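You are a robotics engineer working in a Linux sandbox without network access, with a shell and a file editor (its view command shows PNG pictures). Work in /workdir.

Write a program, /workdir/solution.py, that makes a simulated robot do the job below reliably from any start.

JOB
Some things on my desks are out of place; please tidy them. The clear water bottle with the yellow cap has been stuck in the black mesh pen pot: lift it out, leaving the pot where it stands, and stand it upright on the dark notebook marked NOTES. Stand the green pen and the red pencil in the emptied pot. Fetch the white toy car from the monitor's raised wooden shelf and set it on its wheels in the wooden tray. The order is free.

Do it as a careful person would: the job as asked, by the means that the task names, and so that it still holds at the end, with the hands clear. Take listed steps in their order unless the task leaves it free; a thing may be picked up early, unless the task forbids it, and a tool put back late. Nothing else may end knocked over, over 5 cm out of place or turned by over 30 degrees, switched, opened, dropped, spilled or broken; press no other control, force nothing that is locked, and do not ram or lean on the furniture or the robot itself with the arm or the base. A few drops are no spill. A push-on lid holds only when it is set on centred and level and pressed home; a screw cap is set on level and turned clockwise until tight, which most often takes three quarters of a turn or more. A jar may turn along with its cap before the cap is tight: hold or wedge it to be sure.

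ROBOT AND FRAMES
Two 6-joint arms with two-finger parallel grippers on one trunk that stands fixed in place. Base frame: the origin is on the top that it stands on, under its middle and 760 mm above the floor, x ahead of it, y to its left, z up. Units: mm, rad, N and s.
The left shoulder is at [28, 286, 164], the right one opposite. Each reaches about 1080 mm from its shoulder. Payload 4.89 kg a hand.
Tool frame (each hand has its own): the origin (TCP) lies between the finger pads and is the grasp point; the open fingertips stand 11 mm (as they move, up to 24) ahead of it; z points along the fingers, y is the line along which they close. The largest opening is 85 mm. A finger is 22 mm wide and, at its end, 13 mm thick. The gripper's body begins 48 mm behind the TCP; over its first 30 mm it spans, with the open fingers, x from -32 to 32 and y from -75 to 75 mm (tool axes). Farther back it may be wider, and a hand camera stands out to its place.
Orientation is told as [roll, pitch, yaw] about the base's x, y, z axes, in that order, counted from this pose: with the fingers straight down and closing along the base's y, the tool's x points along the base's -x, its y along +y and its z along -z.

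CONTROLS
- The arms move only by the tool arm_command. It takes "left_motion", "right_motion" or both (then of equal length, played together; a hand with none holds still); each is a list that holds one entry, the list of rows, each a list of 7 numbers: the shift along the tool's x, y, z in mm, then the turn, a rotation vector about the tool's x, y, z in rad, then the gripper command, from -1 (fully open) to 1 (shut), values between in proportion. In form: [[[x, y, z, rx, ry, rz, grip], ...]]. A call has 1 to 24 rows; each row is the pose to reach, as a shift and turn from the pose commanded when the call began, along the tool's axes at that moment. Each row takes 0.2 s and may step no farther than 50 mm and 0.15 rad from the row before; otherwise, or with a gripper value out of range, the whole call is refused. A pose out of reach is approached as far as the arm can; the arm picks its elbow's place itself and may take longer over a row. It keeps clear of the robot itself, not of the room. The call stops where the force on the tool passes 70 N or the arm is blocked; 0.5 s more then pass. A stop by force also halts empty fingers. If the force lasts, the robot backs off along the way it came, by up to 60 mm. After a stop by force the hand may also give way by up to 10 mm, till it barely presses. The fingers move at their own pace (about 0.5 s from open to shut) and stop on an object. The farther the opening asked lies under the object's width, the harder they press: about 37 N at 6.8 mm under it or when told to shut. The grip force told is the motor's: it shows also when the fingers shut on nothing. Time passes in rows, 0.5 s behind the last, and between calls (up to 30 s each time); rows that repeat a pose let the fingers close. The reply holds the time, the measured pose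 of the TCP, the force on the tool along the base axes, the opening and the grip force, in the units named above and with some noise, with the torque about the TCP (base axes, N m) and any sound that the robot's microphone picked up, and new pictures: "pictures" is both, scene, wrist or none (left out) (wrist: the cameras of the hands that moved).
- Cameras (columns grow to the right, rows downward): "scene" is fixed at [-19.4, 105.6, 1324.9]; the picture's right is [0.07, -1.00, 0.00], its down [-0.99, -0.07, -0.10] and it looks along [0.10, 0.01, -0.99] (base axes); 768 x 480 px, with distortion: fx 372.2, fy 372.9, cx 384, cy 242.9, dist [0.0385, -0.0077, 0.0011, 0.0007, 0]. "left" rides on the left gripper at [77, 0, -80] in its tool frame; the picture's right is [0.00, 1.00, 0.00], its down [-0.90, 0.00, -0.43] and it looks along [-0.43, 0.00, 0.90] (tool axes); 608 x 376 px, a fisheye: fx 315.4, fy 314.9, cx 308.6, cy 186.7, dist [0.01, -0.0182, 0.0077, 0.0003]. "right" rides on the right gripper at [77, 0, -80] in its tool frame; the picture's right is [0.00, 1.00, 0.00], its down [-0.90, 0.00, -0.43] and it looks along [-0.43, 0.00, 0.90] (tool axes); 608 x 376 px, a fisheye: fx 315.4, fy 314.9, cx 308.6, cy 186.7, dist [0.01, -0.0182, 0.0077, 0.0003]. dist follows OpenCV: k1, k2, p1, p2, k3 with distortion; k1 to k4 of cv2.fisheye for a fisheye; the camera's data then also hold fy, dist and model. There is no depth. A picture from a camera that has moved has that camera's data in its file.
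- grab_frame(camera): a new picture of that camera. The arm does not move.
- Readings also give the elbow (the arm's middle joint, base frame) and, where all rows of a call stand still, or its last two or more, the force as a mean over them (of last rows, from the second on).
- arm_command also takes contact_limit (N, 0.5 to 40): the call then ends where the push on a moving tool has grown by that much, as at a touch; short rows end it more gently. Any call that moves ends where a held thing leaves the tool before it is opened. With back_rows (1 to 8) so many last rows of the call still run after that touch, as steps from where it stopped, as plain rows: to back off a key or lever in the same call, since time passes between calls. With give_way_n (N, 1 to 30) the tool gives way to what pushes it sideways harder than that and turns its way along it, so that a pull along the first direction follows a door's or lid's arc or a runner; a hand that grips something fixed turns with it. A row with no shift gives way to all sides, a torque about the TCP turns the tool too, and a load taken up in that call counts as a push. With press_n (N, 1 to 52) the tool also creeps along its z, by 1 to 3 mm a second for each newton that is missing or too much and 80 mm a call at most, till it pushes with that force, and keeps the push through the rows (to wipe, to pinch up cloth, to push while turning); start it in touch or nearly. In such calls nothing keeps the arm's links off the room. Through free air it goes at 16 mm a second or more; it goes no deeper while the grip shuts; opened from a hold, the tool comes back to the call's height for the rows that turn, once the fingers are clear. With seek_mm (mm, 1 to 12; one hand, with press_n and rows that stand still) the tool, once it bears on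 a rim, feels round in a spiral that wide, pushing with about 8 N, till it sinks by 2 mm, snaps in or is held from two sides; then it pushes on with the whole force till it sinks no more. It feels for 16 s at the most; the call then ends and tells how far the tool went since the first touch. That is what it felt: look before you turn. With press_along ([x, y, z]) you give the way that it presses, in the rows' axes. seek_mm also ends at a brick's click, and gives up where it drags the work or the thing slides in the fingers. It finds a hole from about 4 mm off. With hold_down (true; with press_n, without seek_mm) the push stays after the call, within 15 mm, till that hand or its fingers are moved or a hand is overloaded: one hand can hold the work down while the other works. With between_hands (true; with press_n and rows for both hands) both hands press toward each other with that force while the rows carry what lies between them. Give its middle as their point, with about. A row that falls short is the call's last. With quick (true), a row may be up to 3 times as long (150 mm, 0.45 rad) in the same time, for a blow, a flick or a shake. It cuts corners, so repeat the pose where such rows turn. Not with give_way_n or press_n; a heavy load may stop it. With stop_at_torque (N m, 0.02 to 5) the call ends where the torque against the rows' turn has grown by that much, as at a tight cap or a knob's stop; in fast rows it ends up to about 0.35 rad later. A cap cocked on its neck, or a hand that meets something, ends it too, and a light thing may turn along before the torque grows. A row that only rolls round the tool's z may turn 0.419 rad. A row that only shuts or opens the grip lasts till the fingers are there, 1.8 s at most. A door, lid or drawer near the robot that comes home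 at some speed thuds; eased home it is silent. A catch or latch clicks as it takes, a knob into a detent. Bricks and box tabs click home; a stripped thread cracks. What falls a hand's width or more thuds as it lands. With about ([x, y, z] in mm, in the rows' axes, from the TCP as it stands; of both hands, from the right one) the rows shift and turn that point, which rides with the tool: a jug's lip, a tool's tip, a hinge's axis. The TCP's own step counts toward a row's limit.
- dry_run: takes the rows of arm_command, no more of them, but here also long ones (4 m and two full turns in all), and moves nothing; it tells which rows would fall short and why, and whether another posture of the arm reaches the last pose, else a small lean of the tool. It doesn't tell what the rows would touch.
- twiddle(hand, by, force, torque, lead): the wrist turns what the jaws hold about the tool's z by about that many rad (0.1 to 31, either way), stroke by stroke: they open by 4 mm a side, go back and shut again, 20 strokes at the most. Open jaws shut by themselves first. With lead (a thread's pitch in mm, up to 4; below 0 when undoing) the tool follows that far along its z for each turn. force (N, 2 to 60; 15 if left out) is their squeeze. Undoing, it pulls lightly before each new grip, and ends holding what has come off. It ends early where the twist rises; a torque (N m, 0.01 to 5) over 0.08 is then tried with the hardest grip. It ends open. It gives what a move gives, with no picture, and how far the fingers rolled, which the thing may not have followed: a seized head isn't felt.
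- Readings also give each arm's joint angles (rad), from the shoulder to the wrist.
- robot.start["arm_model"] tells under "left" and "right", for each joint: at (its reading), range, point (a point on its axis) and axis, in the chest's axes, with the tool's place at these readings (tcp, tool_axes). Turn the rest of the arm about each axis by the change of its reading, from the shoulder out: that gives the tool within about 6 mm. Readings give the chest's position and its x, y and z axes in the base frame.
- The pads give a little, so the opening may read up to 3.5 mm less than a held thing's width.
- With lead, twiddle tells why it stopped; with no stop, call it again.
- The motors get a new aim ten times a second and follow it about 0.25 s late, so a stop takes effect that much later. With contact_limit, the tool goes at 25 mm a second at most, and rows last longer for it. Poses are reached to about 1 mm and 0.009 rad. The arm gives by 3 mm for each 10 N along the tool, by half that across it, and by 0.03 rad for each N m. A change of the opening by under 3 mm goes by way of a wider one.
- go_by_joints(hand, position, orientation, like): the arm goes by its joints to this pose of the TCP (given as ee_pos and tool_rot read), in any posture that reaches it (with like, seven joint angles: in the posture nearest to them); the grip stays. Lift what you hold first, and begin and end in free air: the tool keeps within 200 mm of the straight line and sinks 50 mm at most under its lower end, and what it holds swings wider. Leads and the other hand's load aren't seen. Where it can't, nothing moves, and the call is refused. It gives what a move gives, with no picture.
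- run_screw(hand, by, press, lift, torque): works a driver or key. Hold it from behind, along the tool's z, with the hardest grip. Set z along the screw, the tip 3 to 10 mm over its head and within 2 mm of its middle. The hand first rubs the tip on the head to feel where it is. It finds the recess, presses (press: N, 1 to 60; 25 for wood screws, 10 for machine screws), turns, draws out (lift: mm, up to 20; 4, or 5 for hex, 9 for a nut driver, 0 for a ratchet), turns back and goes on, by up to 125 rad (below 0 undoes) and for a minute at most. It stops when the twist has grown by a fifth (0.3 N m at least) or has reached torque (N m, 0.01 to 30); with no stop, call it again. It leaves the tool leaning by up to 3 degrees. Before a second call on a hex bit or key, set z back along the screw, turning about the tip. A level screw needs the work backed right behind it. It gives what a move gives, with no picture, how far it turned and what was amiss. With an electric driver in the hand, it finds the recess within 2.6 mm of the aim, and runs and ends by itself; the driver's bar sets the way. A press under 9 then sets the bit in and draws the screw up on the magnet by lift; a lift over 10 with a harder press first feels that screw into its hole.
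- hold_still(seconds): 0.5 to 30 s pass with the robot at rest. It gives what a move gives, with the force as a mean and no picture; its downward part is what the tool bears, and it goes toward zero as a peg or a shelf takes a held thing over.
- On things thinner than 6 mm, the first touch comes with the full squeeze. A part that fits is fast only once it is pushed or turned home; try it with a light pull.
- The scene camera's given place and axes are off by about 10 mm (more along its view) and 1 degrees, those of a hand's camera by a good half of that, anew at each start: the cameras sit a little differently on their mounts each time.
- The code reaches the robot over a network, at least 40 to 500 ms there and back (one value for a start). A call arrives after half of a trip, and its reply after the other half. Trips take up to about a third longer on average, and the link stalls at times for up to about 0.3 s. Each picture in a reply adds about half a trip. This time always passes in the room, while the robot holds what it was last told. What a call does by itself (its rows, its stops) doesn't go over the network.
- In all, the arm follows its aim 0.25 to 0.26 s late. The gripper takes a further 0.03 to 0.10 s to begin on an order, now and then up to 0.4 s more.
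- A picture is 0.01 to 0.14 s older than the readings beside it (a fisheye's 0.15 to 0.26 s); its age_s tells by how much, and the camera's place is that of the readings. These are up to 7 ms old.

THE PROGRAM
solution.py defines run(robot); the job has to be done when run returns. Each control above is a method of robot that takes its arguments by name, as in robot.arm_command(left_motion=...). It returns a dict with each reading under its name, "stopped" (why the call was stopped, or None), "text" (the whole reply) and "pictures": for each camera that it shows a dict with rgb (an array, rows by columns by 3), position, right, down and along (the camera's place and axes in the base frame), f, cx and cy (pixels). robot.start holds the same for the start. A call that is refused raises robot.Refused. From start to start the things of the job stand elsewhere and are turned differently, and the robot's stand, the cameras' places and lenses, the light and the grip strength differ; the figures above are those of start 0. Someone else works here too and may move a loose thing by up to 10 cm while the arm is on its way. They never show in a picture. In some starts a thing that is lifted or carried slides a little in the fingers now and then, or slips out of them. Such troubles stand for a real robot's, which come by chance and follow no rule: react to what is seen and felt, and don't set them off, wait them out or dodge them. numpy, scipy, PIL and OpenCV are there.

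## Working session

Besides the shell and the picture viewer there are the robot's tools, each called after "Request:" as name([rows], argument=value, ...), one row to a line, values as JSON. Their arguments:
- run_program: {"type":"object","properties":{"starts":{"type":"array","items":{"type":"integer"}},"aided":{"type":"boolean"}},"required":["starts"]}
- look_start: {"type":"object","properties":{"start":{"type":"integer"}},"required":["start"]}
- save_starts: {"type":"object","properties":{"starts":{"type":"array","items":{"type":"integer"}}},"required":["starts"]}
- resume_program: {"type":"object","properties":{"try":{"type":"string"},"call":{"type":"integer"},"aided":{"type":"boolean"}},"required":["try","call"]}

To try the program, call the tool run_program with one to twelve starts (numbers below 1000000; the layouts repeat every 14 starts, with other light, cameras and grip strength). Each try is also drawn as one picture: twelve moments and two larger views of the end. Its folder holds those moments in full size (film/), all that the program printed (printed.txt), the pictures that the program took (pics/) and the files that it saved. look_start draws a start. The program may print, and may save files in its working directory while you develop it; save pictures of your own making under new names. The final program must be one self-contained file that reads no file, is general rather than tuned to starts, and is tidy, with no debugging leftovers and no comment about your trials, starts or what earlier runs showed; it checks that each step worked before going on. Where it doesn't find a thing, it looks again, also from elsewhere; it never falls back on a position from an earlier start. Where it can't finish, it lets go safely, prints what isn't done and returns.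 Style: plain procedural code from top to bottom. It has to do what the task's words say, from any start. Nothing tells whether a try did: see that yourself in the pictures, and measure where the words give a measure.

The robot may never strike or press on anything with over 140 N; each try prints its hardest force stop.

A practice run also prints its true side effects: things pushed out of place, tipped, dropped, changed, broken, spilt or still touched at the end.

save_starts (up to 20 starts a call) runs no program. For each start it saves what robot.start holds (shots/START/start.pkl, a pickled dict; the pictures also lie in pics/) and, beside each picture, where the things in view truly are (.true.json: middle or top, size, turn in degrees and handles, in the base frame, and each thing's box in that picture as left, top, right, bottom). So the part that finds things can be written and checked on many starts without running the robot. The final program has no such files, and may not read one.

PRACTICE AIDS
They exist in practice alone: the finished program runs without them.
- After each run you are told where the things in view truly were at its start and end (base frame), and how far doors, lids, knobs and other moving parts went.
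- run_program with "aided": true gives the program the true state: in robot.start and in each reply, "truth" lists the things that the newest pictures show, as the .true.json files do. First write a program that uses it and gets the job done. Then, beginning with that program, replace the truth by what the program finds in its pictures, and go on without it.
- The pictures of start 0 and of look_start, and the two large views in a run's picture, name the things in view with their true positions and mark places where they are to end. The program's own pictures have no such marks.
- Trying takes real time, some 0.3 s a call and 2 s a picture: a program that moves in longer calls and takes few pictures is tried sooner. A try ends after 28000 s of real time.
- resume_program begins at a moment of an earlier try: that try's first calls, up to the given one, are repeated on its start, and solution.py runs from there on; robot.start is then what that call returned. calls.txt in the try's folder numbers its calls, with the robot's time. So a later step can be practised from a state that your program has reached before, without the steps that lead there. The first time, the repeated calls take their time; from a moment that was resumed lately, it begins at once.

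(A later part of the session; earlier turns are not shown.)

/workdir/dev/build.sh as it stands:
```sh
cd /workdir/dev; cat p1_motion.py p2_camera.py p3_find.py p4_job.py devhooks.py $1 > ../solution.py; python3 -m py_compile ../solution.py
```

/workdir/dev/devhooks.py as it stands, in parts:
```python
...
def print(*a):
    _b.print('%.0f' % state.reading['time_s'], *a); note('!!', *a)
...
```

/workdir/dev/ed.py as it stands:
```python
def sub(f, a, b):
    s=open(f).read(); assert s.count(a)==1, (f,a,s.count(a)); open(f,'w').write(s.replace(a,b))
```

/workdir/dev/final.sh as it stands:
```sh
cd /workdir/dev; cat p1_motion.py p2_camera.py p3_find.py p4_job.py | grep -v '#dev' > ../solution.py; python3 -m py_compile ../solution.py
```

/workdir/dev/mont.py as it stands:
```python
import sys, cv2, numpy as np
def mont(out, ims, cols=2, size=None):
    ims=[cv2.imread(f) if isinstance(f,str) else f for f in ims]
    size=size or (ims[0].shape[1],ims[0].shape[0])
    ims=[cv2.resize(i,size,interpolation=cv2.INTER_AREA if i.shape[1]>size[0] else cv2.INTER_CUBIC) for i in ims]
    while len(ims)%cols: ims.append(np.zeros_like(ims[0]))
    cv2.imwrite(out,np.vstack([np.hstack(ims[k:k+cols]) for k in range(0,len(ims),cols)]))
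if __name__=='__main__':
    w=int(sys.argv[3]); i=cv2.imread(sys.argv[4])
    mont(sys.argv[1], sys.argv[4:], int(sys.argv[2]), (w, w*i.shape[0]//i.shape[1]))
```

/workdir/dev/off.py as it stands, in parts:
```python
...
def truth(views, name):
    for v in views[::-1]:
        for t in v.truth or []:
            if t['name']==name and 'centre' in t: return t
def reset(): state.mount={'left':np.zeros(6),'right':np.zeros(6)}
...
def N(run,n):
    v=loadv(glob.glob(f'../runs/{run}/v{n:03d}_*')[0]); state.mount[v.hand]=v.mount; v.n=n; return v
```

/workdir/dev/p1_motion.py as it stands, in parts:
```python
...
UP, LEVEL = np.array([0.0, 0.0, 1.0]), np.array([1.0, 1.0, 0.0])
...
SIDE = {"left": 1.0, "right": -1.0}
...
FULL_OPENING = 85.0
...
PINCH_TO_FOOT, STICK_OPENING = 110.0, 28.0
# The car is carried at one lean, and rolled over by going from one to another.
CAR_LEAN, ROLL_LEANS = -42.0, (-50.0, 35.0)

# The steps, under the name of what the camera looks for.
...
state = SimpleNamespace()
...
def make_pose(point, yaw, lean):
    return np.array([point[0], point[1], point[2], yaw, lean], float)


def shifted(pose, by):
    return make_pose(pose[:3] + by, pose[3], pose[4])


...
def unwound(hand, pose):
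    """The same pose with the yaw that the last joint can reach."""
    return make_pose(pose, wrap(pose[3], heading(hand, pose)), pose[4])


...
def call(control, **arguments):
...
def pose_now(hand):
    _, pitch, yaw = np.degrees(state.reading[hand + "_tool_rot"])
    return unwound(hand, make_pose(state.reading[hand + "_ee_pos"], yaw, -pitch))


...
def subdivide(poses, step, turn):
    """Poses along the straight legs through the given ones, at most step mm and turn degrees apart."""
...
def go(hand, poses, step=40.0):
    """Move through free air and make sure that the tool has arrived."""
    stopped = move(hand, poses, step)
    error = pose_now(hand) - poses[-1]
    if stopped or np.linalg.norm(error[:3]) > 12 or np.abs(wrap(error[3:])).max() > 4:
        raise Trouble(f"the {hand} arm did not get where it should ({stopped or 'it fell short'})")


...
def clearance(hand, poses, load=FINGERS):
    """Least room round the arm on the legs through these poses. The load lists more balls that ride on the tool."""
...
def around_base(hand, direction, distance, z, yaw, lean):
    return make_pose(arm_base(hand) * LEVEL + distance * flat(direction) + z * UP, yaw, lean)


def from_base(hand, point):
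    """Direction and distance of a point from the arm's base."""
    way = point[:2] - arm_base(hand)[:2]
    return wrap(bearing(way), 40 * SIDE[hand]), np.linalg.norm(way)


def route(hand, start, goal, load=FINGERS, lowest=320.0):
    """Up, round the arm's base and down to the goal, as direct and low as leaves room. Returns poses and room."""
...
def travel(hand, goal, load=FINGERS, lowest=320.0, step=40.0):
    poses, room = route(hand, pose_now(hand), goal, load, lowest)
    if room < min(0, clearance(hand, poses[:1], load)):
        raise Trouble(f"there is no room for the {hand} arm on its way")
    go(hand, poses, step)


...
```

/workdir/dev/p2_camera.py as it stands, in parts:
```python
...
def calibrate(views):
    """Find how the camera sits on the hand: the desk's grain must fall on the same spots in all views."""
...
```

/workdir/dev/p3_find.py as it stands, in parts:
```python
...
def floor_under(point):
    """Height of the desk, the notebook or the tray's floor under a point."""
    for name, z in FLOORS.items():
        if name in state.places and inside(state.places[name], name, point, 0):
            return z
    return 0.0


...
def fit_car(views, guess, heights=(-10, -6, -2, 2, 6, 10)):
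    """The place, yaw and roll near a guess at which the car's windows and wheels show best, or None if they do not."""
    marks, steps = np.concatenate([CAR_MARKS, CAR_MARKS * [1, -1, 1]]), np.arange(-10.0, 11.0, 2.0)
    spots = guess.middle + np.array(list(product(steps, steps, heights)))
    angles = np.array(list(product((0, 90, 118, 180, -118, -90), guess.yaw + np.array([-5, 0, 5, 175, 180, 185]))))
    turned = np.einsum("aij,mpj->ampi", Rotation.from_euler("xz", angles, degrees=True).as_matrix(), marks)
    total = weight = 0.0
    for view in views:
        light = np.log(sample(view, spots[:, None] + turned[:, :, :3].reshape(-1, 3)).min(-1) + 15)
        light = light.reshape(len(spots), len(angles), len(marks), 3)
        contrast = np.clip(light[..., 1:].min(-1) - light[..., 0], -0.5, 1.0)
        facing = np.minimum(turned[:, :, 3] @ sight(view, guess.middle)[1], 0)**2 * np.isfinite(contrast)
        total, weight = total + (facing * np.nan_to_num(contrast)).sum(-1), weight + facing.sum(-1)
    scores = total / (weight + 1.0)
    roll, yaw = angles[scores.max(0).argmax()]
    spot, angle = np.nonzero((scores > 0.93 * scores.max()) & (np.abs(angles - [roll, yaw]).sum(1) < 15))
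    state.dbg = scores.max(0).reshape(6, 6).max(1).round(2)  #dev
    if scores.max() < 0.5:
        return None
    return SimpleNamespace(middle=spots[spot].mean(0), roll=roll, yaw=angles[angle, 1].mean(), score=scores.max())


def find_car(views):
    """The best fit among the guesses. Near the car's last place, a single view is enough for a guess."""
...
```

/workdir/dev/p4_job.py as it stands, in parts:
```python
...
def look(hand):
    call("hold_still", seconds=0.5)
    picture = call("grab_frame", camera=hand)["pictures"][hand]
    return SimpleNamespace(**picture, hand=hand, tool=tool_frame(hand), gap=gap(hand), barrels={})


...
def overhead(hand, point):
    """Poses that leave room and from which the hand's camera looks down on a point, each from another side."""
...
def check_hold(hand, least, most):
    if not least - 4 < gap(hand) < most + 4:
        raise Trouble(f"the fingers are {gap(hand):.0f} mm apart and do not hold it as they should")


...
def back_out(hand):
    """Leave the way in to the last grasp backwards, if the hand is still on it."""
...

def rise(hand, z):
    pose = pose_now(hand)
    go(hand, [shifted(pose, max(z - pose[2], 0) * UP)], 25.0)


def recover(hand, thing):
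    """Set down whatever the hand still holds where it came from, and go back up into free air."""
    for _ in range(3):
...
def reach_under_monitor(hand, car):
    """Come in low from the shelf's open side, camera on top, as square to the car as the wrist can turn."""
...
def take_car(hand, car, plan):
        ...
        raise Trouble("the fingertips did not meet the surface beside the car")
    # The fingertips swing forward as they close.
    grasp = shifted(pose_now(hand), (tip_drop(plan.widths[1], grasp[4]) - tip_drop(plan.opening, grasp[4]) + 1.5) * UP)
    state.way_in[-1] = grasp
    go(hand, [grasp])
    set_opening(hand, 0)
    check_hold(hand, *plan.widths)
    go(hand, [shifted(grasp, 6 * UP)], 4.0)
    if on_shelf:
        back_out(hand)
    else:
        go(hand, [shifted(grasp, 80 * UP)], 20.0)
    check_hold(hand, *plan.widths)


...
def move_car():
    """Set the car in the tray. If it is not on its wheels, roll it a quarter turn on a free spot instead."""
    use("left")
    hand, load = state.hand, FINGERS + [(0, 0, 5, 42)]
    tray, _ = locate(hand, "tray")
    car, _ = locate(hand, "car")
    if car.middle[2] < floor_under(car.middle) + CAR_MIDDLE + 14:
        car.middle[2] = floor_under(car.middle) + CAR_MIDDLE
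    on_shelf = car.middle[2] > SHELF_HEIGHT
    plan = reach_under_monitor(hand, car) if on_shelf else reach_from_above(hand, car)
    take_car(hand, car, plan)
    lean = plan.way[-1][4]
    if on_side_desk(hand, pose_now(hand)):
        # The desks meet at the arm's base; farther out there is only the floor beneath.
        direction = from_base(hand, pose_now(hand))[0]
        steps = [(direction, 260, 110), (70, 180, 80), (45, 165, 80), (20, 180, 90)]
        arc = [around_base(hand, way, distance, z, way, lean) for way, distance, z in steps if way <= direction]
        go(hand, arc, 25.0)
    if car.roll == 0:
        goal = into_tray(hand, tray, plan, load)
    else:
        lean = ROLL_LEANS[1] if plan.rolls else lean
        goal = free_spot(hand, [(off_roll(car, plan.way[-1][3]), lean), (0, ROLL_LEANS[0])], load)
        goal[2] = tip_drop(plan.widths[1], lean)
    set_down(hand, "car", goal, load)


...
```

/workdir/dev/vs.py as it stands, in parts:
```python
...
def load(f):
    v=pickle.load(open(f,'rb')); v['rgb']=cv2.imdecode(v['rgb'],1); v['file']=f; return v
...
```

View /workdir/dev/v.png

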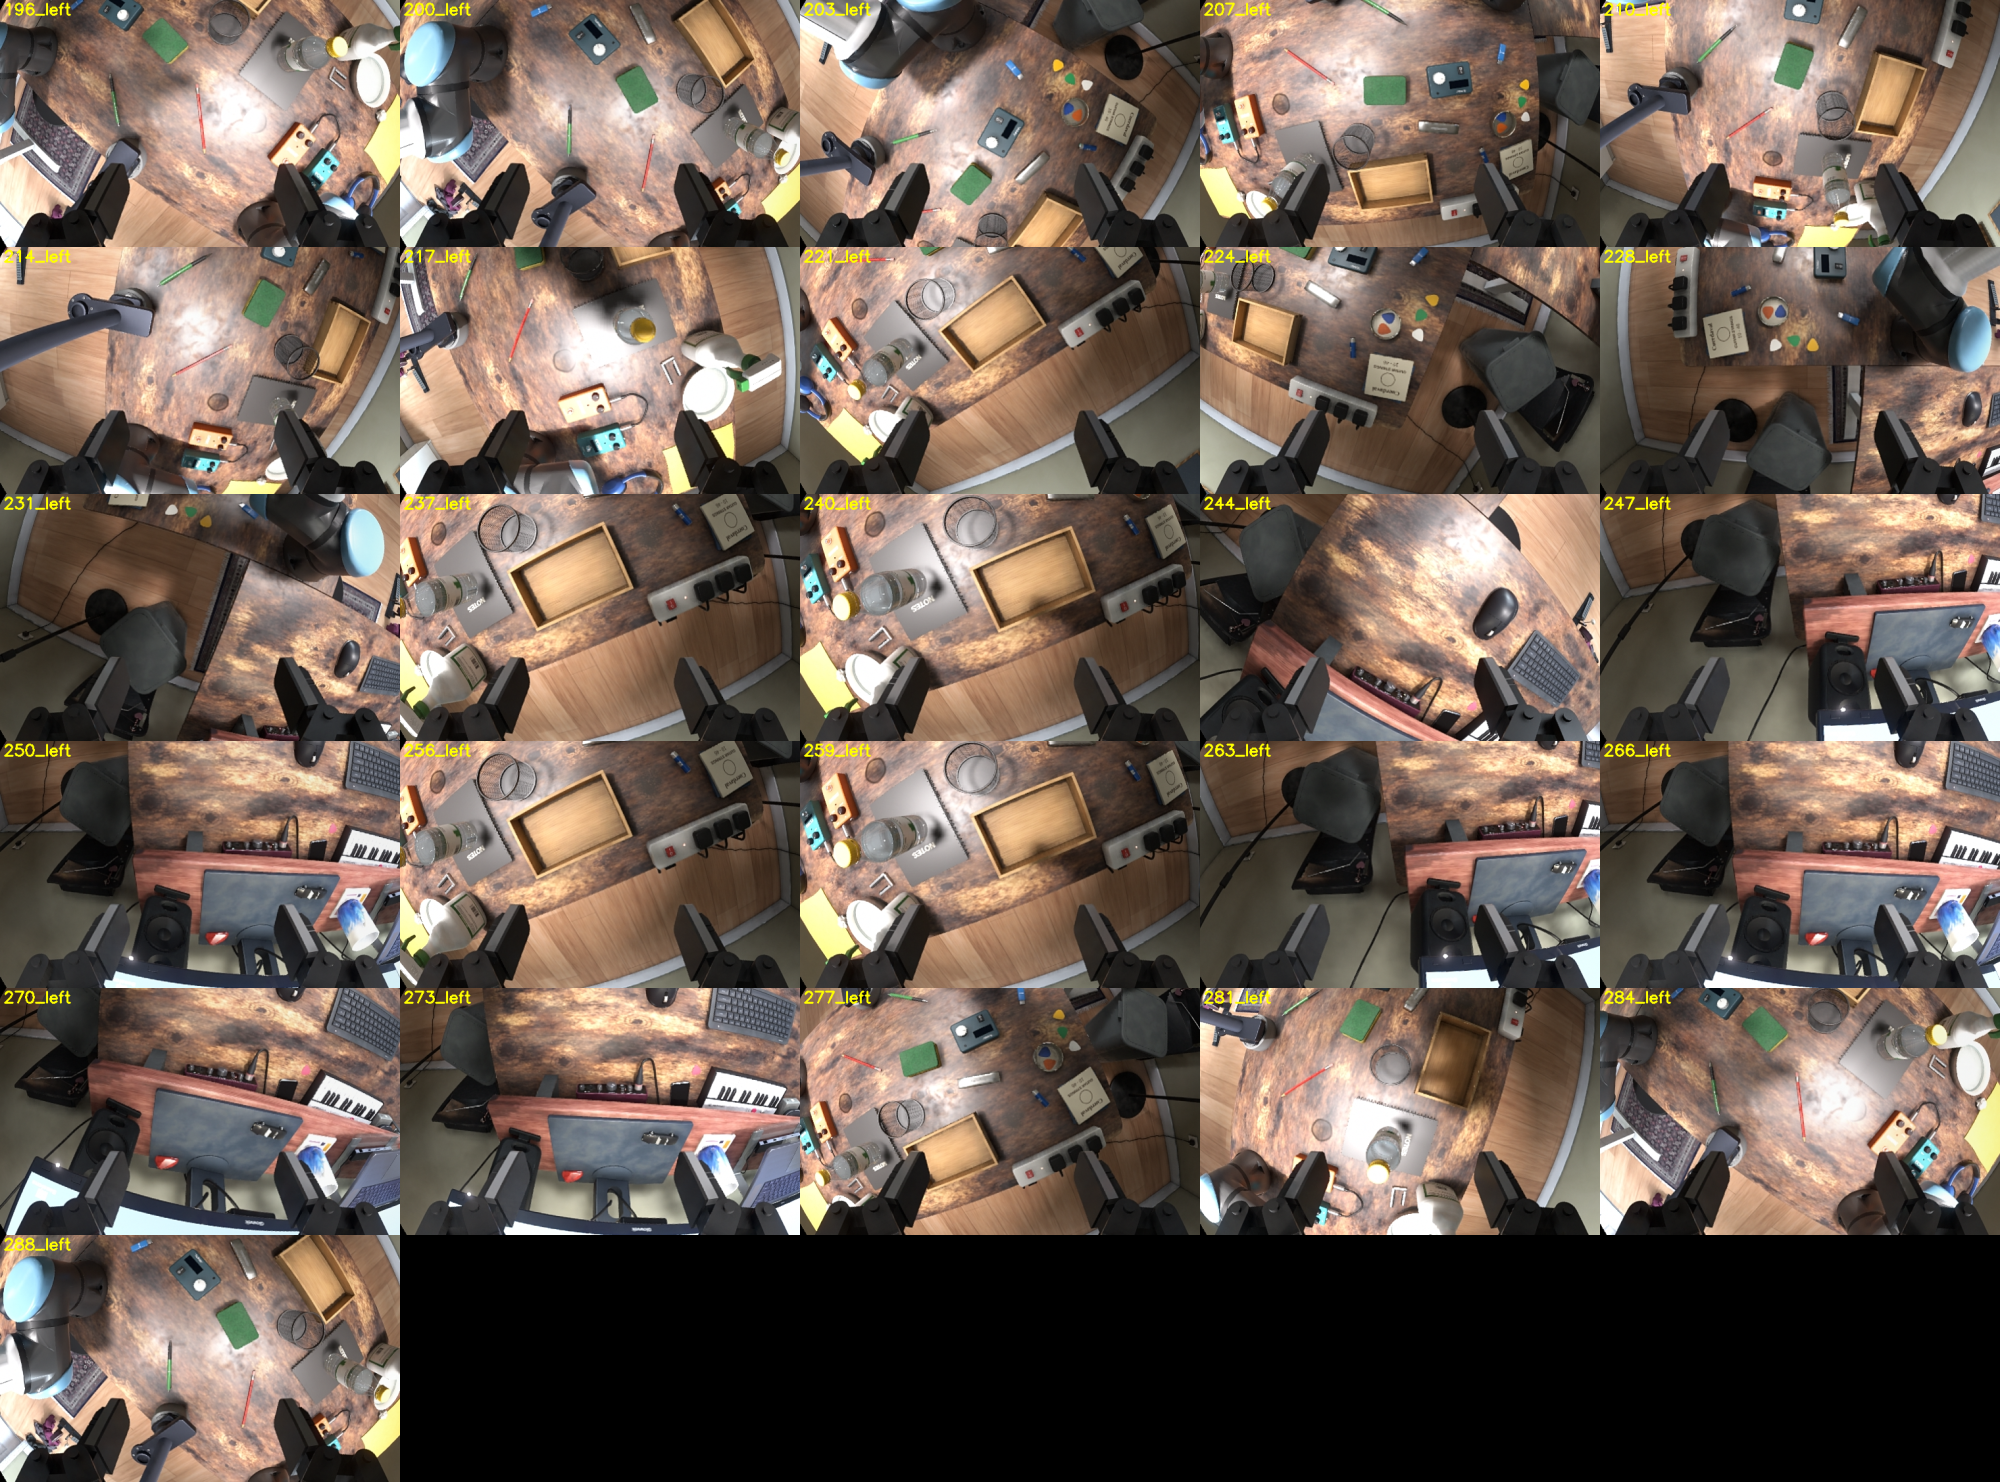

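View /workdir/runs/037_start217/film.png

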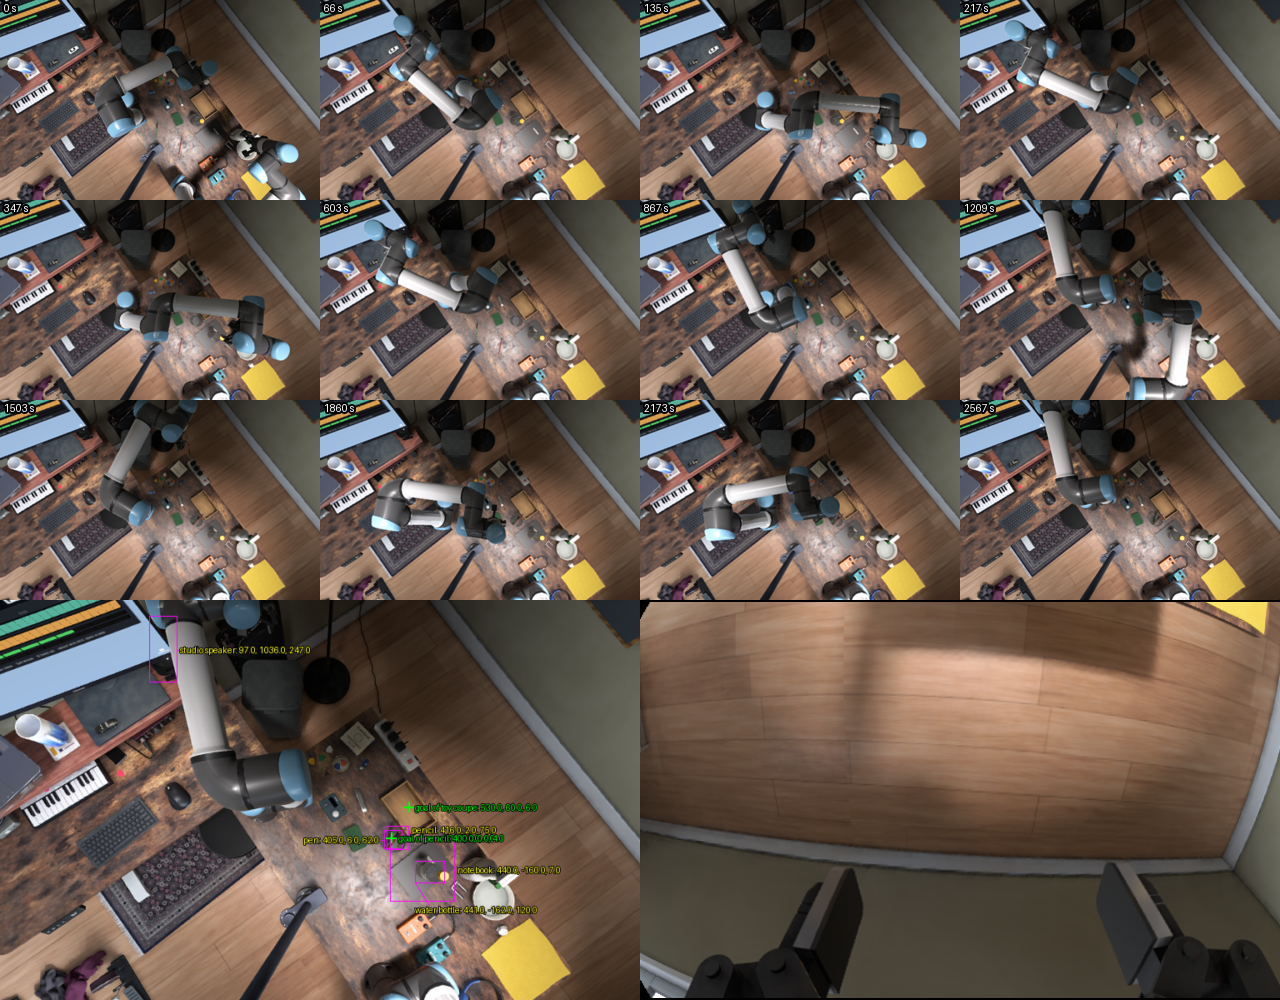

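```bash
cd /workdir/dev; cat > x3.py <<'EOF'

def run(robot):
    state.__dict__.update(robot=robot, reading=robot.start, hand="left", opening=dict.fromkeys(SIDE, FULL_OPENING),
                          mount={hand: np.zeros(6) for hand in SIDE}, posts=[], places={}, leaning={}, blocked=[], missed_cap=np.zeros(3))
    hand = 'left'
    _b.print('slip pose', pose_now(hand).round(), robot.start['text'][:300], [t for t in robot.start.get('truth') or [] if 'coupe' in t['name']])
    def tell(tag):
        r = call('grab_frame', camera='scene')
        v = look(hand)
        _b.print(tag, pose_now(hand).round(), [(t['centre'], t.get('tilt')) for t in (r.get('truth') or []) + (state.last.get('truth') or []) if 'coupe' in t['name']])
    tell('now')
    rise(hand, 400)
    for d, r, z, yaw, lean in [(100, 250, 400, 100, -10), (130, 330, 400, 130, -10), (100, 260, 400, 190, -10), (70, 300, 400, 70, -25), (95, 250, 250, 95, 40), (50, 400, 400, 100, -10)]:
        try:
            travel(hand, around_base(hand, d, r, z, yaw, lean), lowest=400.0); tell(d)
        except Trouble as t: _b.print(t)
EOF
sh build.sh x3.py
```

```text
(no output)
```

Request:
resume_program(try="037_start217", call=128, aided=true)

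```text
start 217: the program ran to its end; ended at 277 s after 24 calls; force stops 0; side effects: car white was dropped, not set down; picture: runs/038_start217/film.png
truly, at the start (base frame, mm): water bottle middle [400.0, 0.0, 111.0], turned 0.0 degrees; notebook middle [440.0, -160.0, 7.0], turned -88.0 degrees; pen middle [101.0, 114.0, 5.0], turned 46.0 degrees; pen pot top [400.0, 0.0, 4.0], turned 0.0 degrees; pencil middle [192.0, -90.0, 4.0], turned -136.0 degrees; toy coupe middle [-53.0, 947.0, 167.0], turned 4.0 degrees; wooden tray top [530.0, 60.0, 6.0], turned 90.0 degrees; spray bottle trigger middle [563.0, -270.0, 225.0], turned to -0.0 degrees (shut 0.0, open 20.0); lid middle [400.0, 0.0, 214.0], turned 0.0 degrees; spray bottle middle [600.0, -270.0, 135.0], turned 0.0 degrees; power strip switch middle [652.0, 215.0, 40.0], turned to 12.0 degrees (shut -12.0, open 12.0); aa battery middle [501.0, 314.0, 7.0], turned 20.0 degrees; harmonica middle [400.0, 200.0, 11.0], turned -105.0 degrees; guitar pick middle [435.0, 371.0, 5.0], turned -180.0 degrees; pick tin middle [420.0, 370.0, 12.0], turned 0.0 degrees; guitar pick middle [405.0, 369.0, 5.0], turned 0.0 degrees
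truly, at the end (base frame, mm): water bottle middle [440.0, -163.0, 120.0], turned 0.0 degrees; notebook middle [440.0, -160.0, 7.0], turned -88.0 degrees; pen middle [101.0, 114.0, 5.0], turned 46.0 degrees; pen pot top [400.0, 0.0, 4.0], turned 0.0 degrees; pencil middle [192.0, -90.0, 4.0], turned -136.0 degrees; toy coupe middle [41.0, 656.0, 12.0], turned -84.0 degrees; wooden tray top [530.0, 60.0, 6.0], turned 90.0 degrees; brightness button middle [78.0, 906.0, 356.0], slid to -0.0 (shut 0.0, open 1.0); studio speaker middle [97.0, 1036.0, 247.0], turned -17.0 degrees
truly, parts that move: spray bottle trigger turns from 0 (shut) to 20 (open) degrees: -0 at the start, -0 to -0 on the way, -0 at the end; power strip switch turns from -12 (shut) to 12 (open) degrees: 12 at the start, 12 to 12 on the way, 12 at the end; capo jaw turns from 0 (shut) to 25 (open) degrees: -0 at the start, -0 to -0 on the way, -0 at the end; drive gain knob turns from 0 (shut) to 270 (open) degrees: 135 at the start, 135 to 135 on the way, 135 at the end; drive tone knob turns from 0 (shut) to 270 (open) degrees: 135 at the start, 135 to 135 on the way, 135 at the end; tempo dial turns from 0 (shut) to 270 (open) degrees: 67.5 at the start, 67.5 to 67.5 on the way, 67.5 at the end; metronome switch turns from -12 (shut) to 12 (open) degrees: -12 at the start, -12 to -12 on the way, -12 at the end; drive pedal footswitch slides from 0 (shut) to 2 (open) mm: -0 at the start, -0 to -0 on the way, -0 at the end
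slip pose [-88. 826. 227. 212. -42.] time_s: 241.0
left_ee_pos: [-88.3, 826.3, 227.1]
left_tool_rot: [-0.005, 0.735, -2.577]
left_force: [-0.5, -0.5, -1.0]
left_moment: [0.02, -0.02, 0.01]
left_finger_gap: 0.0
left_finger_force: 16.2
left_joint angles: [-2.62, -0.124, 0.0, 2.063, 1.546, 0.932, 0.956]
left_elbow: [108.1, 400.5, 583.5]
r [{'name': 'toy coupe', 'centre': [41.0, 656.0, 12.0], 'size': [74.0, 27.0, 17.0], 'yaw': -84.0, 'tilt': 0, 'foot_top_z': [3.0, 20.0]}]
now [-89. 827. 227. 212. -42.] [([41.0, 656.0, 12.0], 0)]
100 [ 18. 666. 399. 100. -10.] [([41.0, 656.0, 12.0], 0), ([41.0, 656.0, 12.0], 0)]
130 [-153.  673.  400.  130.  -10.] [([41.0, 656.0, 12.0], 0), ([41.0, 656.0, 12.0], 0)]
100 [ 16. 675. 401. 190. -10.] [([41.0, 656.0, 12.0], 0), ([41.0, 656.0, 12.0], 0)]
70 [163. 702. 399.  70. -25.] [([41.0, 656.0, 12.0], 0), ([41.0, 656.0, 12.0], 0)]
there is no room for the left arm on its way
50 [317. 726. 400. 100. -10.] [([41.0, 656.0, 12.0], 0), ([41.0, 656.0, 12.0], 0)]
```

```bash
cd /workdir/dev; cat >> off.py <<'EOF'
import json
def P(run, n, gap=85.0):
    f = glob.glob(f'../runs/{run}/pics/{n:03d}_*.png'); f = [x for x in f if 'scene' not in x][0]; d = json.load(open(f[:-4] + '.json'))
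    v = SimpleNamespace(**d, rgb=cv2.imread(f)[..., ::-1].copy(), hand='left' if 'left' in f else 'right', gap=gap, barrels={}, n=n, truth=None)
    v.position = np.array(v.position)
    C = np.array([v.right, v.down, v.along]); c = np.array([[0, 1, 0], [-0.9026, 0, -0.4305], [-0.4305, 0, 0.9026]])
    A = C.T @ c; v.tool = (v.position - A @ [77, 0, -80], A); return v
def PN(run): return sorted(int(os.path.basename(f).split('_')[0]) for f in glob.glob(f'../runs/{run}/pics/*.png') if 'scene' not in f and '000_' not in f)
def pcal(run):
    reset(); calibrate([P(run, n) for n in PN(run)[:12:2]]); state.places = {}
EOF
cat > t.py <<'EOF'
from off import *
r='037_start217'; pcal(r); print(state.mount)
state.places={'car':SimpleNamespace(middle=np.array([-88,826,165.]))}
vs=[P(r,n) for n in (244,247,250)]
c=find_car(vs); print(c, state.dbg)
r='037_start216'
for n in PN(r)[25:60]: v=P(r,n); print(n, v.tool[0].round())
EOF
python3 t.py; sed -n 125,165p ../runs/037_start216/calls.txt | tr '\n' ';'
```

```text
{'left': array([ 1.11193634e-03,  4.55034309e-03, -1.67767960e-04,  2.54998750e+00,
        3.00542215e-01,  4.00455807e+00]), 'right': array([0., 0., 0., 0., 0., 0.])}
namespace(middle=array([-188.83531189,  899.12390137,   12.        ]), roll=np.float64(118.0), yaw=np.float64(60.90282440185547), score=np.float64(0.5130097643813807)) [0.27 0.28 0.4  0.26 0.4  0.31]
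106 [398.   2. 340.]
115 [ 497. -139.  349.]
118 [ 409. -222.  347.]
122 [585. 103. 320.]
125 [536.  -5. 322.]
130 [144. 737. 402.]
133 [ 32. 760. 399.]
139 [-83. 792. 254.]
143 [-97. 858. 192.]
146 [-111.  919.  184.]
160 [355. 470. 404.]
163 [271. 635. 402.]
169 [582. 103. 320.]
172 [531.  -7. 320.]
177 [-102.  640.  321.]
180 [-27. 740. 321.]
185 [-51. 705. 220.]
189 [-56. 705.  82.]
207 [581. 101. 321.]
210 [532.  -5. 320.]
213 [459.  29. 321.]
216 [383. -66. 318.]
220 [287.   9. 319.]
223 [186. -66. 322.]
228 [259. -15.  78.]
234 [255. -14.  28.]
238 [441. -22. 280.]
241 [389.   3. 252.]
250 [460.  29. 319.]
253 [387. -68. 321.]
256 [368.  22. 319.]
260 [456.  31. 318.]
263 [385. -67. 321.]
266 [ 146. -153.  321.]
269 [  28. -189.  317.]
125 187.3 s arm_command;126 188.1 s arm_command;127 189.6 s arm_command;128 190.6 s arm_command;129 193.3 s arm_command;130 196.9 s arm_command;131 198.3 s arm_command;132 200.5 s arm_command;133 228.4 s arm_command;134 229.5 s hold_still;135 229.6 s grab_frame;136 231.8 s arm_command;137 232.8 s hold_still;138 232.9 s grab_frame;139 235.4 s arm_command;140 240.6 s arm_command;141 241.4 s arm_command;142 242.4 s hold_still;143 242.5 s grab_frame;144 244.3 s arm_command;145 245.3 s hold_still;146 245.4 s grab_frame;147 252.6 s arm_command;148 256.9 s arm_command;149 258.0 s hold_still;150 258.0 s grab_frame;151 259.9 s arm_command;152 260.9 s hold_still;153 261.0 s grab_frame;154 263.1 s dry_run;155 264.6 s arm_command;156 267.0 s arm_command;157 268.1 s hold_still;158 268.1 s grab_frame;159 269.9 s arm_command;160 271.0 s hold_still;161 271.0 s grab_frame;162 276.0 s arm_command;163 276.8 s arm_command;164 278.3 s arm_command;165 279.3 s arm_command;
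```

```bash
cd /workdir/dev; cat t_plan.py | head -50; grep -h "find car" ../runs/03[2-5]_*/log.txt | grep -v None | awk '{print $NF}' | sort -n | uniq -c | head -20; grep -h "fit_car" ../runs/03[2-5]_*/log.txt | grep -v None | sed 's/.*) \(0\.[0-9]*\) .*/\1/' | sort -n | uniq -c | head
```

```text
from off import *
import re
exec(compile(open('p4_job.py').read(),'p4','exec'))
start=pickle.load(open('../shots/0/start.pkl','rb'))
state.robot=SimpleNamespace(start=start); state.reading=start
can_follow=lambda *a: True
OLD=list(HAND)
NEW=[(0,55,-55,22),(0,-55,-55,22),(0,0,-85,42),(0,0,-115,49),(0,0,-150,49),(0,0,-190,49),(0,0,-242,58),(82,0,-88,22)]
for run in sorted(glob.glob('../runs/03[23]_*')):
    run=os.path.basename(run); L=open(f'../runs/{run}/log.txt').read()
    vs=[N(run,n) for n in range(1,12,2)]
    T={k:truth(vs,k) for k in ('pen','pencil','pen pot','notebook')}
    if not all(T.values()): print(run,'no truth'); continue
    out=[]
    for name in STICKS:
        t=T[name]; half={'pen':71,'pencil':86}[name]; c=np.array(t['centre'],float)
        st=SimpleNamespace(ends=np.array([c-half*flat(t['yaw']),c+half*flat(t['yaw'])]),overhangs=(20,20),pull=np.zeros(3))
        for H in (OLD,NEW):
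            HAND[:]=H
            state.posts=pickle.load(open(f'../runs/{run}/posts_left.pkl','rb')); state.leaning={}; state.blocked=[]
            state.places={'pot':SimpleNamespace(middle=np.array([*T['pen pot']['centre'][:2],96.])),'cap':SimpleNamespace(middle=np.array([*T['notebook']['centre'][:2],221.]))}
            p=plan_into_pot('left',name,st)
            out.append(p and (int(p.grasp[3]),p.lean,p.yaw,round(clearance('left',[p.grasp],[]))))
    print(run,out)
      2 0.57
      1 0.58
      2 0.60
      3 0.61
      2 0.62
      1 0.64
      2 0.65
      1 0.66
      2 0.67
      2 0.68
      4 0.69
      2 0.70
      2 0.71
      6 0.73
      3 0.74
      4 0.75
      3 0.76
      5 0.77
      3 0.78
      2 0.79
      1 0.71
      1 0.73
      2 0.76
      3 0.77
      1 0.78
      3 0.79
      6 0.80
     11 0.81
     10 0.82
      6 0.83
```

```bash
cd /workdir/dev; cat > t_stuck.py <<'EOF'
from off import *
import off, re
exec(compile(open('p4_job.py').read(),'p4','exec'))
from multiprocessing import Pool
def ok(a, b):
    poses, room = route('left', a, b)
    return not room < min(0, clearance('left', poses[:1]))
def one(run):
    run=os.path.basename(run); n=int(run.split('start')[1])
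    start=pickle.load(open(f'../shots/{14+n%14}/start.pkl','rb'))
    state.robot=SimpleNamespace(start=start); state.reading=start
    vs=[N(run,n) for n in range(1,20,2)]
    T={k:truth(vs,k) for k in ('toy coupe','wooden tray','pen pot','notebook')}
    if not all(T.values()): return run, 'no truth'
    state.posts=pickle.load(open(f'../runs/{run}/posts_left.pkl','rb')); state.leaning={}; state.blocked=[]
    state.places={'pot':SimpleNamespace(middle=np.array([*T['pen pot']['centre'][:2],96.])),'cap':SimpleNamespace(middle=np.array([*T['notebook']['centre'][:2],221.]))}
    car=SimpleNamespace(middle=np.array(T['toy coupe']['centre'],float),yaw=4.0); plan=reach_under_monitor('left',car)
    hand='left'; d=from_base(hand,plan.way[0])[0]
    way=[unwound(hand,plan.way[0])]+[around_base(hand,w,r,z,w,-42) for w,r,z in [(d,260,110),(70,180,80),(45,165,80),(20,180,90)]]
    goals=overhead(hand,np.array([*T['wooden tray']['centre'][:2],45.]))[:2]
    out=[]
    for p in subdivide([way[0]]+way,50,25):
        up=shifted(p,(300-p[2])*UP)
        if len(sys.argv)>1: up=risen(hand,p,300)
        out.append('%d/%.0f'%(sum(ok(up,g) for g in goals), clearance(hand,[p,up])))
    return run, ' '.join(out)
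if __name__=='__main__':
    with Pool(4) as P_:
        for r in P_.imap(one, sorted(glob.glob('../runs/03[23]_*'))[:13]): print(*r)
EOF
nproc; time python3 t_stuck.py
```

```text
2
032_start100 2/48 2/65 2/67 0/44 0/32 0/16 0/24 2/42 2/59 2/30 2/24 2/22 2/34 2/62
032_start101 2/44 2/57 2/67 0/47 0/18 0/13 0/23 2/42 2/61 2/98 2/155 2/129 2/92 2/68
032_start102 2/40 2/61 2/88 2/68 2/57 2/71 2/79 2/91 2/111 2/150 2/181 2/150 2/120 2/94
032_start103 2/37 2/54 2/65 0/57 0/34 0/19 0/44 2/46 2/62 2/105 2/171 2/181 2/149 2/116
032_start104 2/44 2/56 2/67 0/38 0/18 0/13 0/24 2/49 2/60 2/93 2/155 2/181 2/173 2/142
032_start105 2/50 2/58 2/57 0/28 0/18 0/23 0/25 2/39 2/60 2/88 2/146 2/181 2/173 2/142
033_start106 2/47 2/63 2/74 0/56 0/34 0/27 0/33 2/46 2/61 2/104 2/171 2/174 2/139 2/115
033_start107 2/45 2/56 1/67 0/37 0/18 0/15 0/23 2/29 2/60 2/88 2/146 2/181 2/173 2/142
033_start108 2/60 2/66 2/67 0/38 0/28 0/31 0/43 2/46 2/60 2/88 2/146 2/129 2/92 2/68
033_start109 2/44 2/56 2/67 0/38 0/18 0/13 0/24 2/39 2/60 2/90 2/150 2/181 2/171 2/141
033_start110 2/56 2/80 2/102 2/93 2/78 2/83 2/88 2/91 2/114 2/156 2/181 2/148 2/119 2/94
033_start111 2/44 2/60 2/67 0/48 0/37 0/13 0/37 2/46 2/62 2/93 2/155 2/181 2/171 2/140
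033_start112 2/44 2/55 2/67 0/37 0/18 0/13 0/25 2/39 2/60 2/93 2/155 2/181 2/171 2/141
real	2m36.703s
user	4m15.327s
sys	0m30.171s
```

```bash
cd /workdir/dev; cat > e.py <<'EOF'
from ed import sub
f='p4_job.py'
sub(f, '''def rise(hand, z):
    pose = pose_now(hand)
    go(hand, [shifted(pose, max(z - pose[2], 0) * UP)], 25.0)
''', '''def rise(hand, z):
    """Go straight up, then stand the hand more upright if that leaves the arm more room."""
    pose = pose_now(hand)
    up = shifted(pose, max(z - pose[2], 0) * UP)
    choices = [make_pose(up, up[3], lean) for lean in np.linspace(up[4], 0, 5)]
    go(hand, [up, max(choices, key=lambda choice: min(clearance(hand, [choice]), 100))], 25.0)
''')
sub('p3_find.py', 'if scores.max() < 0.5:', 'if scores.max() < 0.55:')
s=open('t_stuck.py').read()
s=s.replace("def one(run):", '''def risen(hand,pose,z):
    up = shifted(pose, max(z - pose[2], 0) * UP)
    choices = [make_pose(up, up[3], lean) for lean in np.linspace(up[4], 0, 5)]
    return max(choices, key=lambda choice: min(clearance(hand, [choice]), 100))
def one(run):''').replace("out.append('%d/%.0f'%(sum(ok(up,g) for g in goals), clearance(hand,[p,up])))","out.append('%d/%.0f/%.0f'%(sum(ok(up,g) for g in goals), clearance(hand,[p,shifted(p,(300-p[2])*UP),up]),up[4]))")
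open('t_stuck.py','w').write(s)
EOF
python3 e.py; time python3 t_stuck.py 1
```

```text
032_start100 2/48/-42 2/65/-42 2/67/0 2/44/0 2/32/-10 2/16/-10 2/24/-10 2/42/-21 2/59/-21 2/30/-32 2/24/-42 2/22/-42 2/34/-42 2/62/-42
032_start101 2/44/-42 2/57/-42 2/67/0 2/47/0 2/18/-10 2/13/-10 2/23/-10 2/42/-21 2/61/-21 2/98/-32 2/155/-42 2/129/-42 2/92/-21 2/49/-10
032_start102 2/40/-42 2/59/0 2/88/-21 2/68/-21 2/57/-21 2/71/-32 2/79/-32 2/91/-32 2/111/-42 2/150/-42 2/181/-42 2/150/-42 2/120/-42 2/93/-21
032_start103 2/37/-42 2/54/-42 2/65/0 2/57/0 2/34/-10 2/19/-10 2/44/-21 2/46/-21 2/62/-21 2/105/-42 2/171/-42 2/181/-42 2/149/-42 2/116/-42
032_start104 2/44/-42 2/56/-42 2/67/0 2/38/0 2/18/-10 2/13/-10 2/24/-10 2/49/-21 2/60/-21 2/93/-32 2/155/-42 2/181/-42 2/173/-42 2/142/-42
032_start105 2/50/-42 2/58/-21 2/57/-10 2/28/-10 2/18/-10 2/23/-10 2/25/-10 2/39/-21 2/60/-21 2/88/-32 2/146/-42 2/181/-42 2/173/-42 2/142/-42
033_start106 2/47/-42 2/63/-42 2/74/-10 2/56/-10 2/34/-10 2/27/-10 2/33/-21 2/46/-21 2/61/-21 2/104/-42 2/171/-42 2/174/-42 2/139/-42 2/115/-42
033_start107 2/45/-42 2/56/-42 2/67/0 2/37/0 2/18/-10 2/15/-10 2/23/-10 2/29/-21 2/60/-21 2/88/-32 2/146/-42 2/181/-42 2/173/-42 2/142/-42
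033_start108 2/60/-42 2/66/0 2/67/0 2/38/-10 2/28/-10 2/31/-21 2/43/-21 2/46/-21 2/60/-21 2/88/-32 2/146/-42 2/129/-42 2/92/-21 2/49/-10
033_start109 2/44/-42 2/56/-42 2/67/0 2/38/0 2/18/-10 2/13/-10 2/24/-10 2/39/-21 2/60/-21 2/90/-32 2/150/-42 2/181/-42 2/171/-42 2/141/-42
033_start110 2/56/-42 2/80/-42 2/102/-42 2/93/-32 2/78/-32 2/83/-32 2/88/-32 2/91/-32 2/114/-42 2/156/-42 2/181/-42 2/148/-42 2/119/-42 2/94/-42
033_start111 2/44/-42 2/60/-42 2/67/0 2/48/0 2/37/-10 2/13/-10 2/37/-21 2/46/-21 2/62/-21 2/93/-32 2/155/-42 2/181/-42 2/171/-42 2/140/-42
033_start112 2/44/-42 2/55/-42 2/67/0 2/37/0 2/18/-10 2/13/-10 2/25/-10 2/39/-21 2/60/-21 2/93/-32 2/155/-42 2/181/-42 2/171/-42 2/141/-42
real	2m9.706s
user	3m23.592s
sys	0m25.593s
```

```bash
cd /workdir/dev; cat > t_out.py <<'EOF'
from off import *
exec(compile(open('p4_job.py').read(),'p4','exec'))
for run in sorted(glob.glob('../runs/03[235]_*')):
    run=os.path.basename(run); n=int(run.split('start')[1])
    start=pickle.load(open(f'../shots/{14+n%14}/start.pkl','rb'))
    state.robot=SimpleNamespace(start=start); state.reading=start
    vs=[N(run,n) for n in range(13,20,2)]
    t=truth(vs,'toy coupe')
    state.posts=pickle.load(open(f'../runs/{run}/posts_left.pkl','rb')); state.places={}
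    car=SimpleNamespace(middle=np.array(t['centre'],float),yaw=4.0); plan=reach_under_monitor('left',car)
    hand='left'; d=from_base(hand,plan.way[0])[0]; w0=unwound(hand,plan.way[0]); fr=unwound(hand,plan.way[1])
    load=[(0,20,0,15),(0,-20,0,15),(0,0,5,40)]
    low=make_pose([*w0[:2],90],w0[3],w0[4])
    def fine(ps): return min(clearance(hand,[p],load) for p in subdivide(ps,10,5))
    old=[fr,w0,around_base(hand,d,260,110,d,-42),around_base(hand,70,180,80,70,-42)]
    new=[fr,low,around_base(hand,d,260,90,d,-42),around_base(hand,70,180,80,70,-42)]
    print(run, fr.round(), low.round(), [round(fine(old[i:i+2])) for i in range(3)], [round(fine(new[i:i+2])) for i in range(3)])
EOF
python3 t_out.py
```

```text
032_start100 [-95. 854. 198. 212. -42.] [-80. 786.  90. 212. -42.] [1, 16, 15] [-1, 16, 15]
032_start101 [-95. 854. 198. 212. -42.] [-80. 786.  90. 212. -42.] [-11, 13, 18] [-13, 13, 18]
032_start102 [-139.  902.  198.  216.  -42.] [-120.  834.   90.  216.  -42.] [-15, 48, 72] [-17, 49, 72]
032_start103 [-136.  851.  198.  217.  -42.] [-116.  784.   90.  217.  -42.] [-10, 17, 24] [-12, 17, 24]
032_start104 [-95. 854. 198. 212. -42.] [-80. 786.  90. 212. -42.] [-11, 13, 16] [-13, 13, 16]
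032_start105 [-95. 854. 198. 212. -42.] [-80. 786.  90. 212. -42.] [-11, 15, 25] [-13, 15, 25]
033_start106 [-136.  851.  198.  217.  -42.] [-116.  784.   90.  217.  -42.] [-3, 27, 28] [-4, 27, 28]
033_start107 [-95. 854. 198. 212. -42.] [-80. 786.  90. 212. -42.] [-10, 12, 15] [-12, 12, 15]
033_start108 [-95. 854. 198. 212. -42.] [-80. 786.  90. 212. -42.] [-1, 24, 38] [-3, 24, 38]
033_start109 [-95. 854. 198. 212. -42.] [-80. 786.  90. 212. -42.] [-10, 13, 15] [-12, 13, 15]
033_start110 [-139.  902.  198.  216.  -42.] [-120.  834.   90.  216.  -42.] [8, 72, 83] [7, 59, 83]
033_start111 [-95. 854. 198. 212. -42.] [-80. 786.  90. 212. -42.] [-4, 13, 16] [-6, 13, 16]
033_start112 [-95. 854. 198. 212. -42.] [-80. 786.  90. 212. -42.] [-6, 12, 15] [-7, 12, 15]
033_start114 [-95. 854. 198. 212. -42.] [-80. 786.  90. 212. -42.] [-4, 13, 16] [-6, 13, 16]
033_start115 [-95. 854. 198. 212. -42.] [-80. 786.  90. 212. -42.] [-11, 13, 16] [-13, 13, 16]
033_start116 [-139.  902.  198.  216.  -42.] [-120.  834.   90.  216.  -42.] [-2, 57, 61] [-3, 58, 61]
033_start117 [-136.  851.  198.  217.  -42.] [-116.  784.   90.  217.  -42.] [7, 37, 40] [5, 37, 40]
033_start118 [-95. 854. 198. 212. -42.] [-80. 786.  90. 212. -42.] [-11, 13, 15] [-13, 13, 15]
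035_start118 [-95. 854. 198. 212. -42.] [-80. 786.  90. 212. -42.] [-13, 3, 9] [-14, 3, 9]
035_start119 [-95. 854. 198. 212. -42.] [-80. 786.  90. 212. -42.] [-6, 13, 16] [-7, 13, 16]
035_start120 [-136.  851.  198.  217.  -42.] [-116.  784.   90.  217.  -42.] [-3, 28, 28] [-4, 28, 28]
035_start121 [-95. 854. 198. 212. -42.] [-80. 786.  90. 212. -42.] [-13, 2, 9] [-14, 2, 9]
035_start122 [-95. 854. 198. 212. -42.] [-80. 786.  90. 212. -42.] [-11, 16, 5] [-13, 16, 1]
035_start123 [-95. 854. 198. 212. -42.] [-80. 786.  90. 212. -42.] [-11, 13, 15] [-13, 13, 15]
035_start124 [-139.  902.  198.  216.  -42.] [-120.  834.   90.  216.  -42.] [-2, 66, 76] [-3, 59, 76]
035_start125 [-95. 854. 198. 212. -42.] [-80. 786.  90. 212. -42.] [-3, 14, 15] [-4, 14, 15]
035_start126 [-95. 854. 198. 212. -42.] [-80. 786.  90. 212. -42.] [-11, 2, 13] [-13, 2, 13]
035_start128 [-95. 854. 198. 212. -42.] [-80. 786.  90. 212. -42.] [-6, 13, 16] [-7, 13, 16]
```

```bash
cd /workdir/dev; cat > e.py <<'EOF'
from ed import sub
f='p4_job.py'
sub(f, '''    if on_shelf:
        back_out(hand)
    else:
        go(hand, [shifted(grasp, 80 * UP)], 20.0)
    check_hold(hand, *plan.widths)
''', '''    way_out = [shifted(pose, 5 * UP) for pose in state.way_in[-2:0:-1]] if on_shelf else []
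    x, y, _, yaw, lean = state.way_in[0]
    go(hand, way_out + [make_pose((x, y, CARRY_Z + floor_under(grasp[:3])), yaw, lean)], 25.0)
    check_hold(hand, *plan.widths)
''')
sub(f, '''        steps = [(direction, 260, 110), (70, 180, 80), (45, 165, 80), (20, 180, 90)]
        arc = [around_base(hand, way, distance, z, way, lean) for way, distance, z in steps if way <= direction]
        go(hand, arc, 25.0)
''', '''        arc = [(direction, 260), (70, 180), (45, 165), (20, 180)]
        go(hand, [around_base(hand, way, far, CARRY_Z, way, lean) for way, far in arc if way <= direction], 25.0)
''')
sub('p1_motion.py', '''# The car is carried at one lean, and rolled over by going from one to another.
CAR_LEAN, ROLL_LEANS = -42.0, (-50.0, 35.0)
''', '''# The car is carried low and at one lean, and rolled over by going from one lean to another.
CARRY_Z, CAR_LEAN, ROLL_LEANS = 85.0, -42.0, (-50.0, 35.0)
''')
EOF
python3 e.py; grep -n "def take_car" -A34 p4_job.py | tail -14
```

```text
477-    state.way_in[-1] = grasp
478-    go(hand, [grasp])
479-    set_opening(hand, 0)
480-    check_hold(hand, *plan.widths)
481-    go(hand, [shifted(grasp, 6 * UP)], 4.0)
482-    way_out = [shifted(pose, 5 * UP) for pose in state.way_in[-2:0:-1]] if on_shelf else []
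483-    x, y, _, yaw, lean = state.way_in[0]
484-    go(hand, way_out + [make_pose((x, y, CARRY_Z + floor_under(grasp[:3])), yaw, lean)], 25.0)
485-    check_hold(hand, *plan.widths)
486-
487-
488-def into_tray(hand, tray, plan, load):
489-    """The pose that sets the held car down in the middle of the tray, with the yaw that leaves most room."""
490-    lean = plan.way[-1][4]
```

```bash
cd /workdir/dev; cat > e.py <<'EOF'
from ed import sub
f='p4_job.py'
sub(f, '''    way_out = [shifted(pose, 5 * UP) for pose in state.way_in[-2:0:-1]] if on_shelf else []
    x, y, _, yaw, lean = state.way_in[0]
    go(hand, way_out + [make_pose((x, y, CARRY_Z + floor_under(grasp[:3])), yaw, lean)], 25.0)
''', '''    if on_shelf:
        outside, *way_in, _ = (shifted(pose, 5 * UP) for pose in state.way_in)
        go(hand, [*way_in[::-1], shifted(outside, (CARRY_Z - outside[2]) * UP)], 25.0)
    else:
        go(hand, [shifted(grasp, 80 * UP)], 20.0)
''')
EOF
python3 e.py; sh final.sh; python3 lint.py
```

```text
unused top: {'run'}
1391 lines 69097 bytes; max len 120
['__dict__', 'attempts_left', 'blocked', 'hand', 'leaning', 'missed_cap', 'mount', 'opening', 'places', 'posts', 'reading', 'robot', 'way_in']
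```

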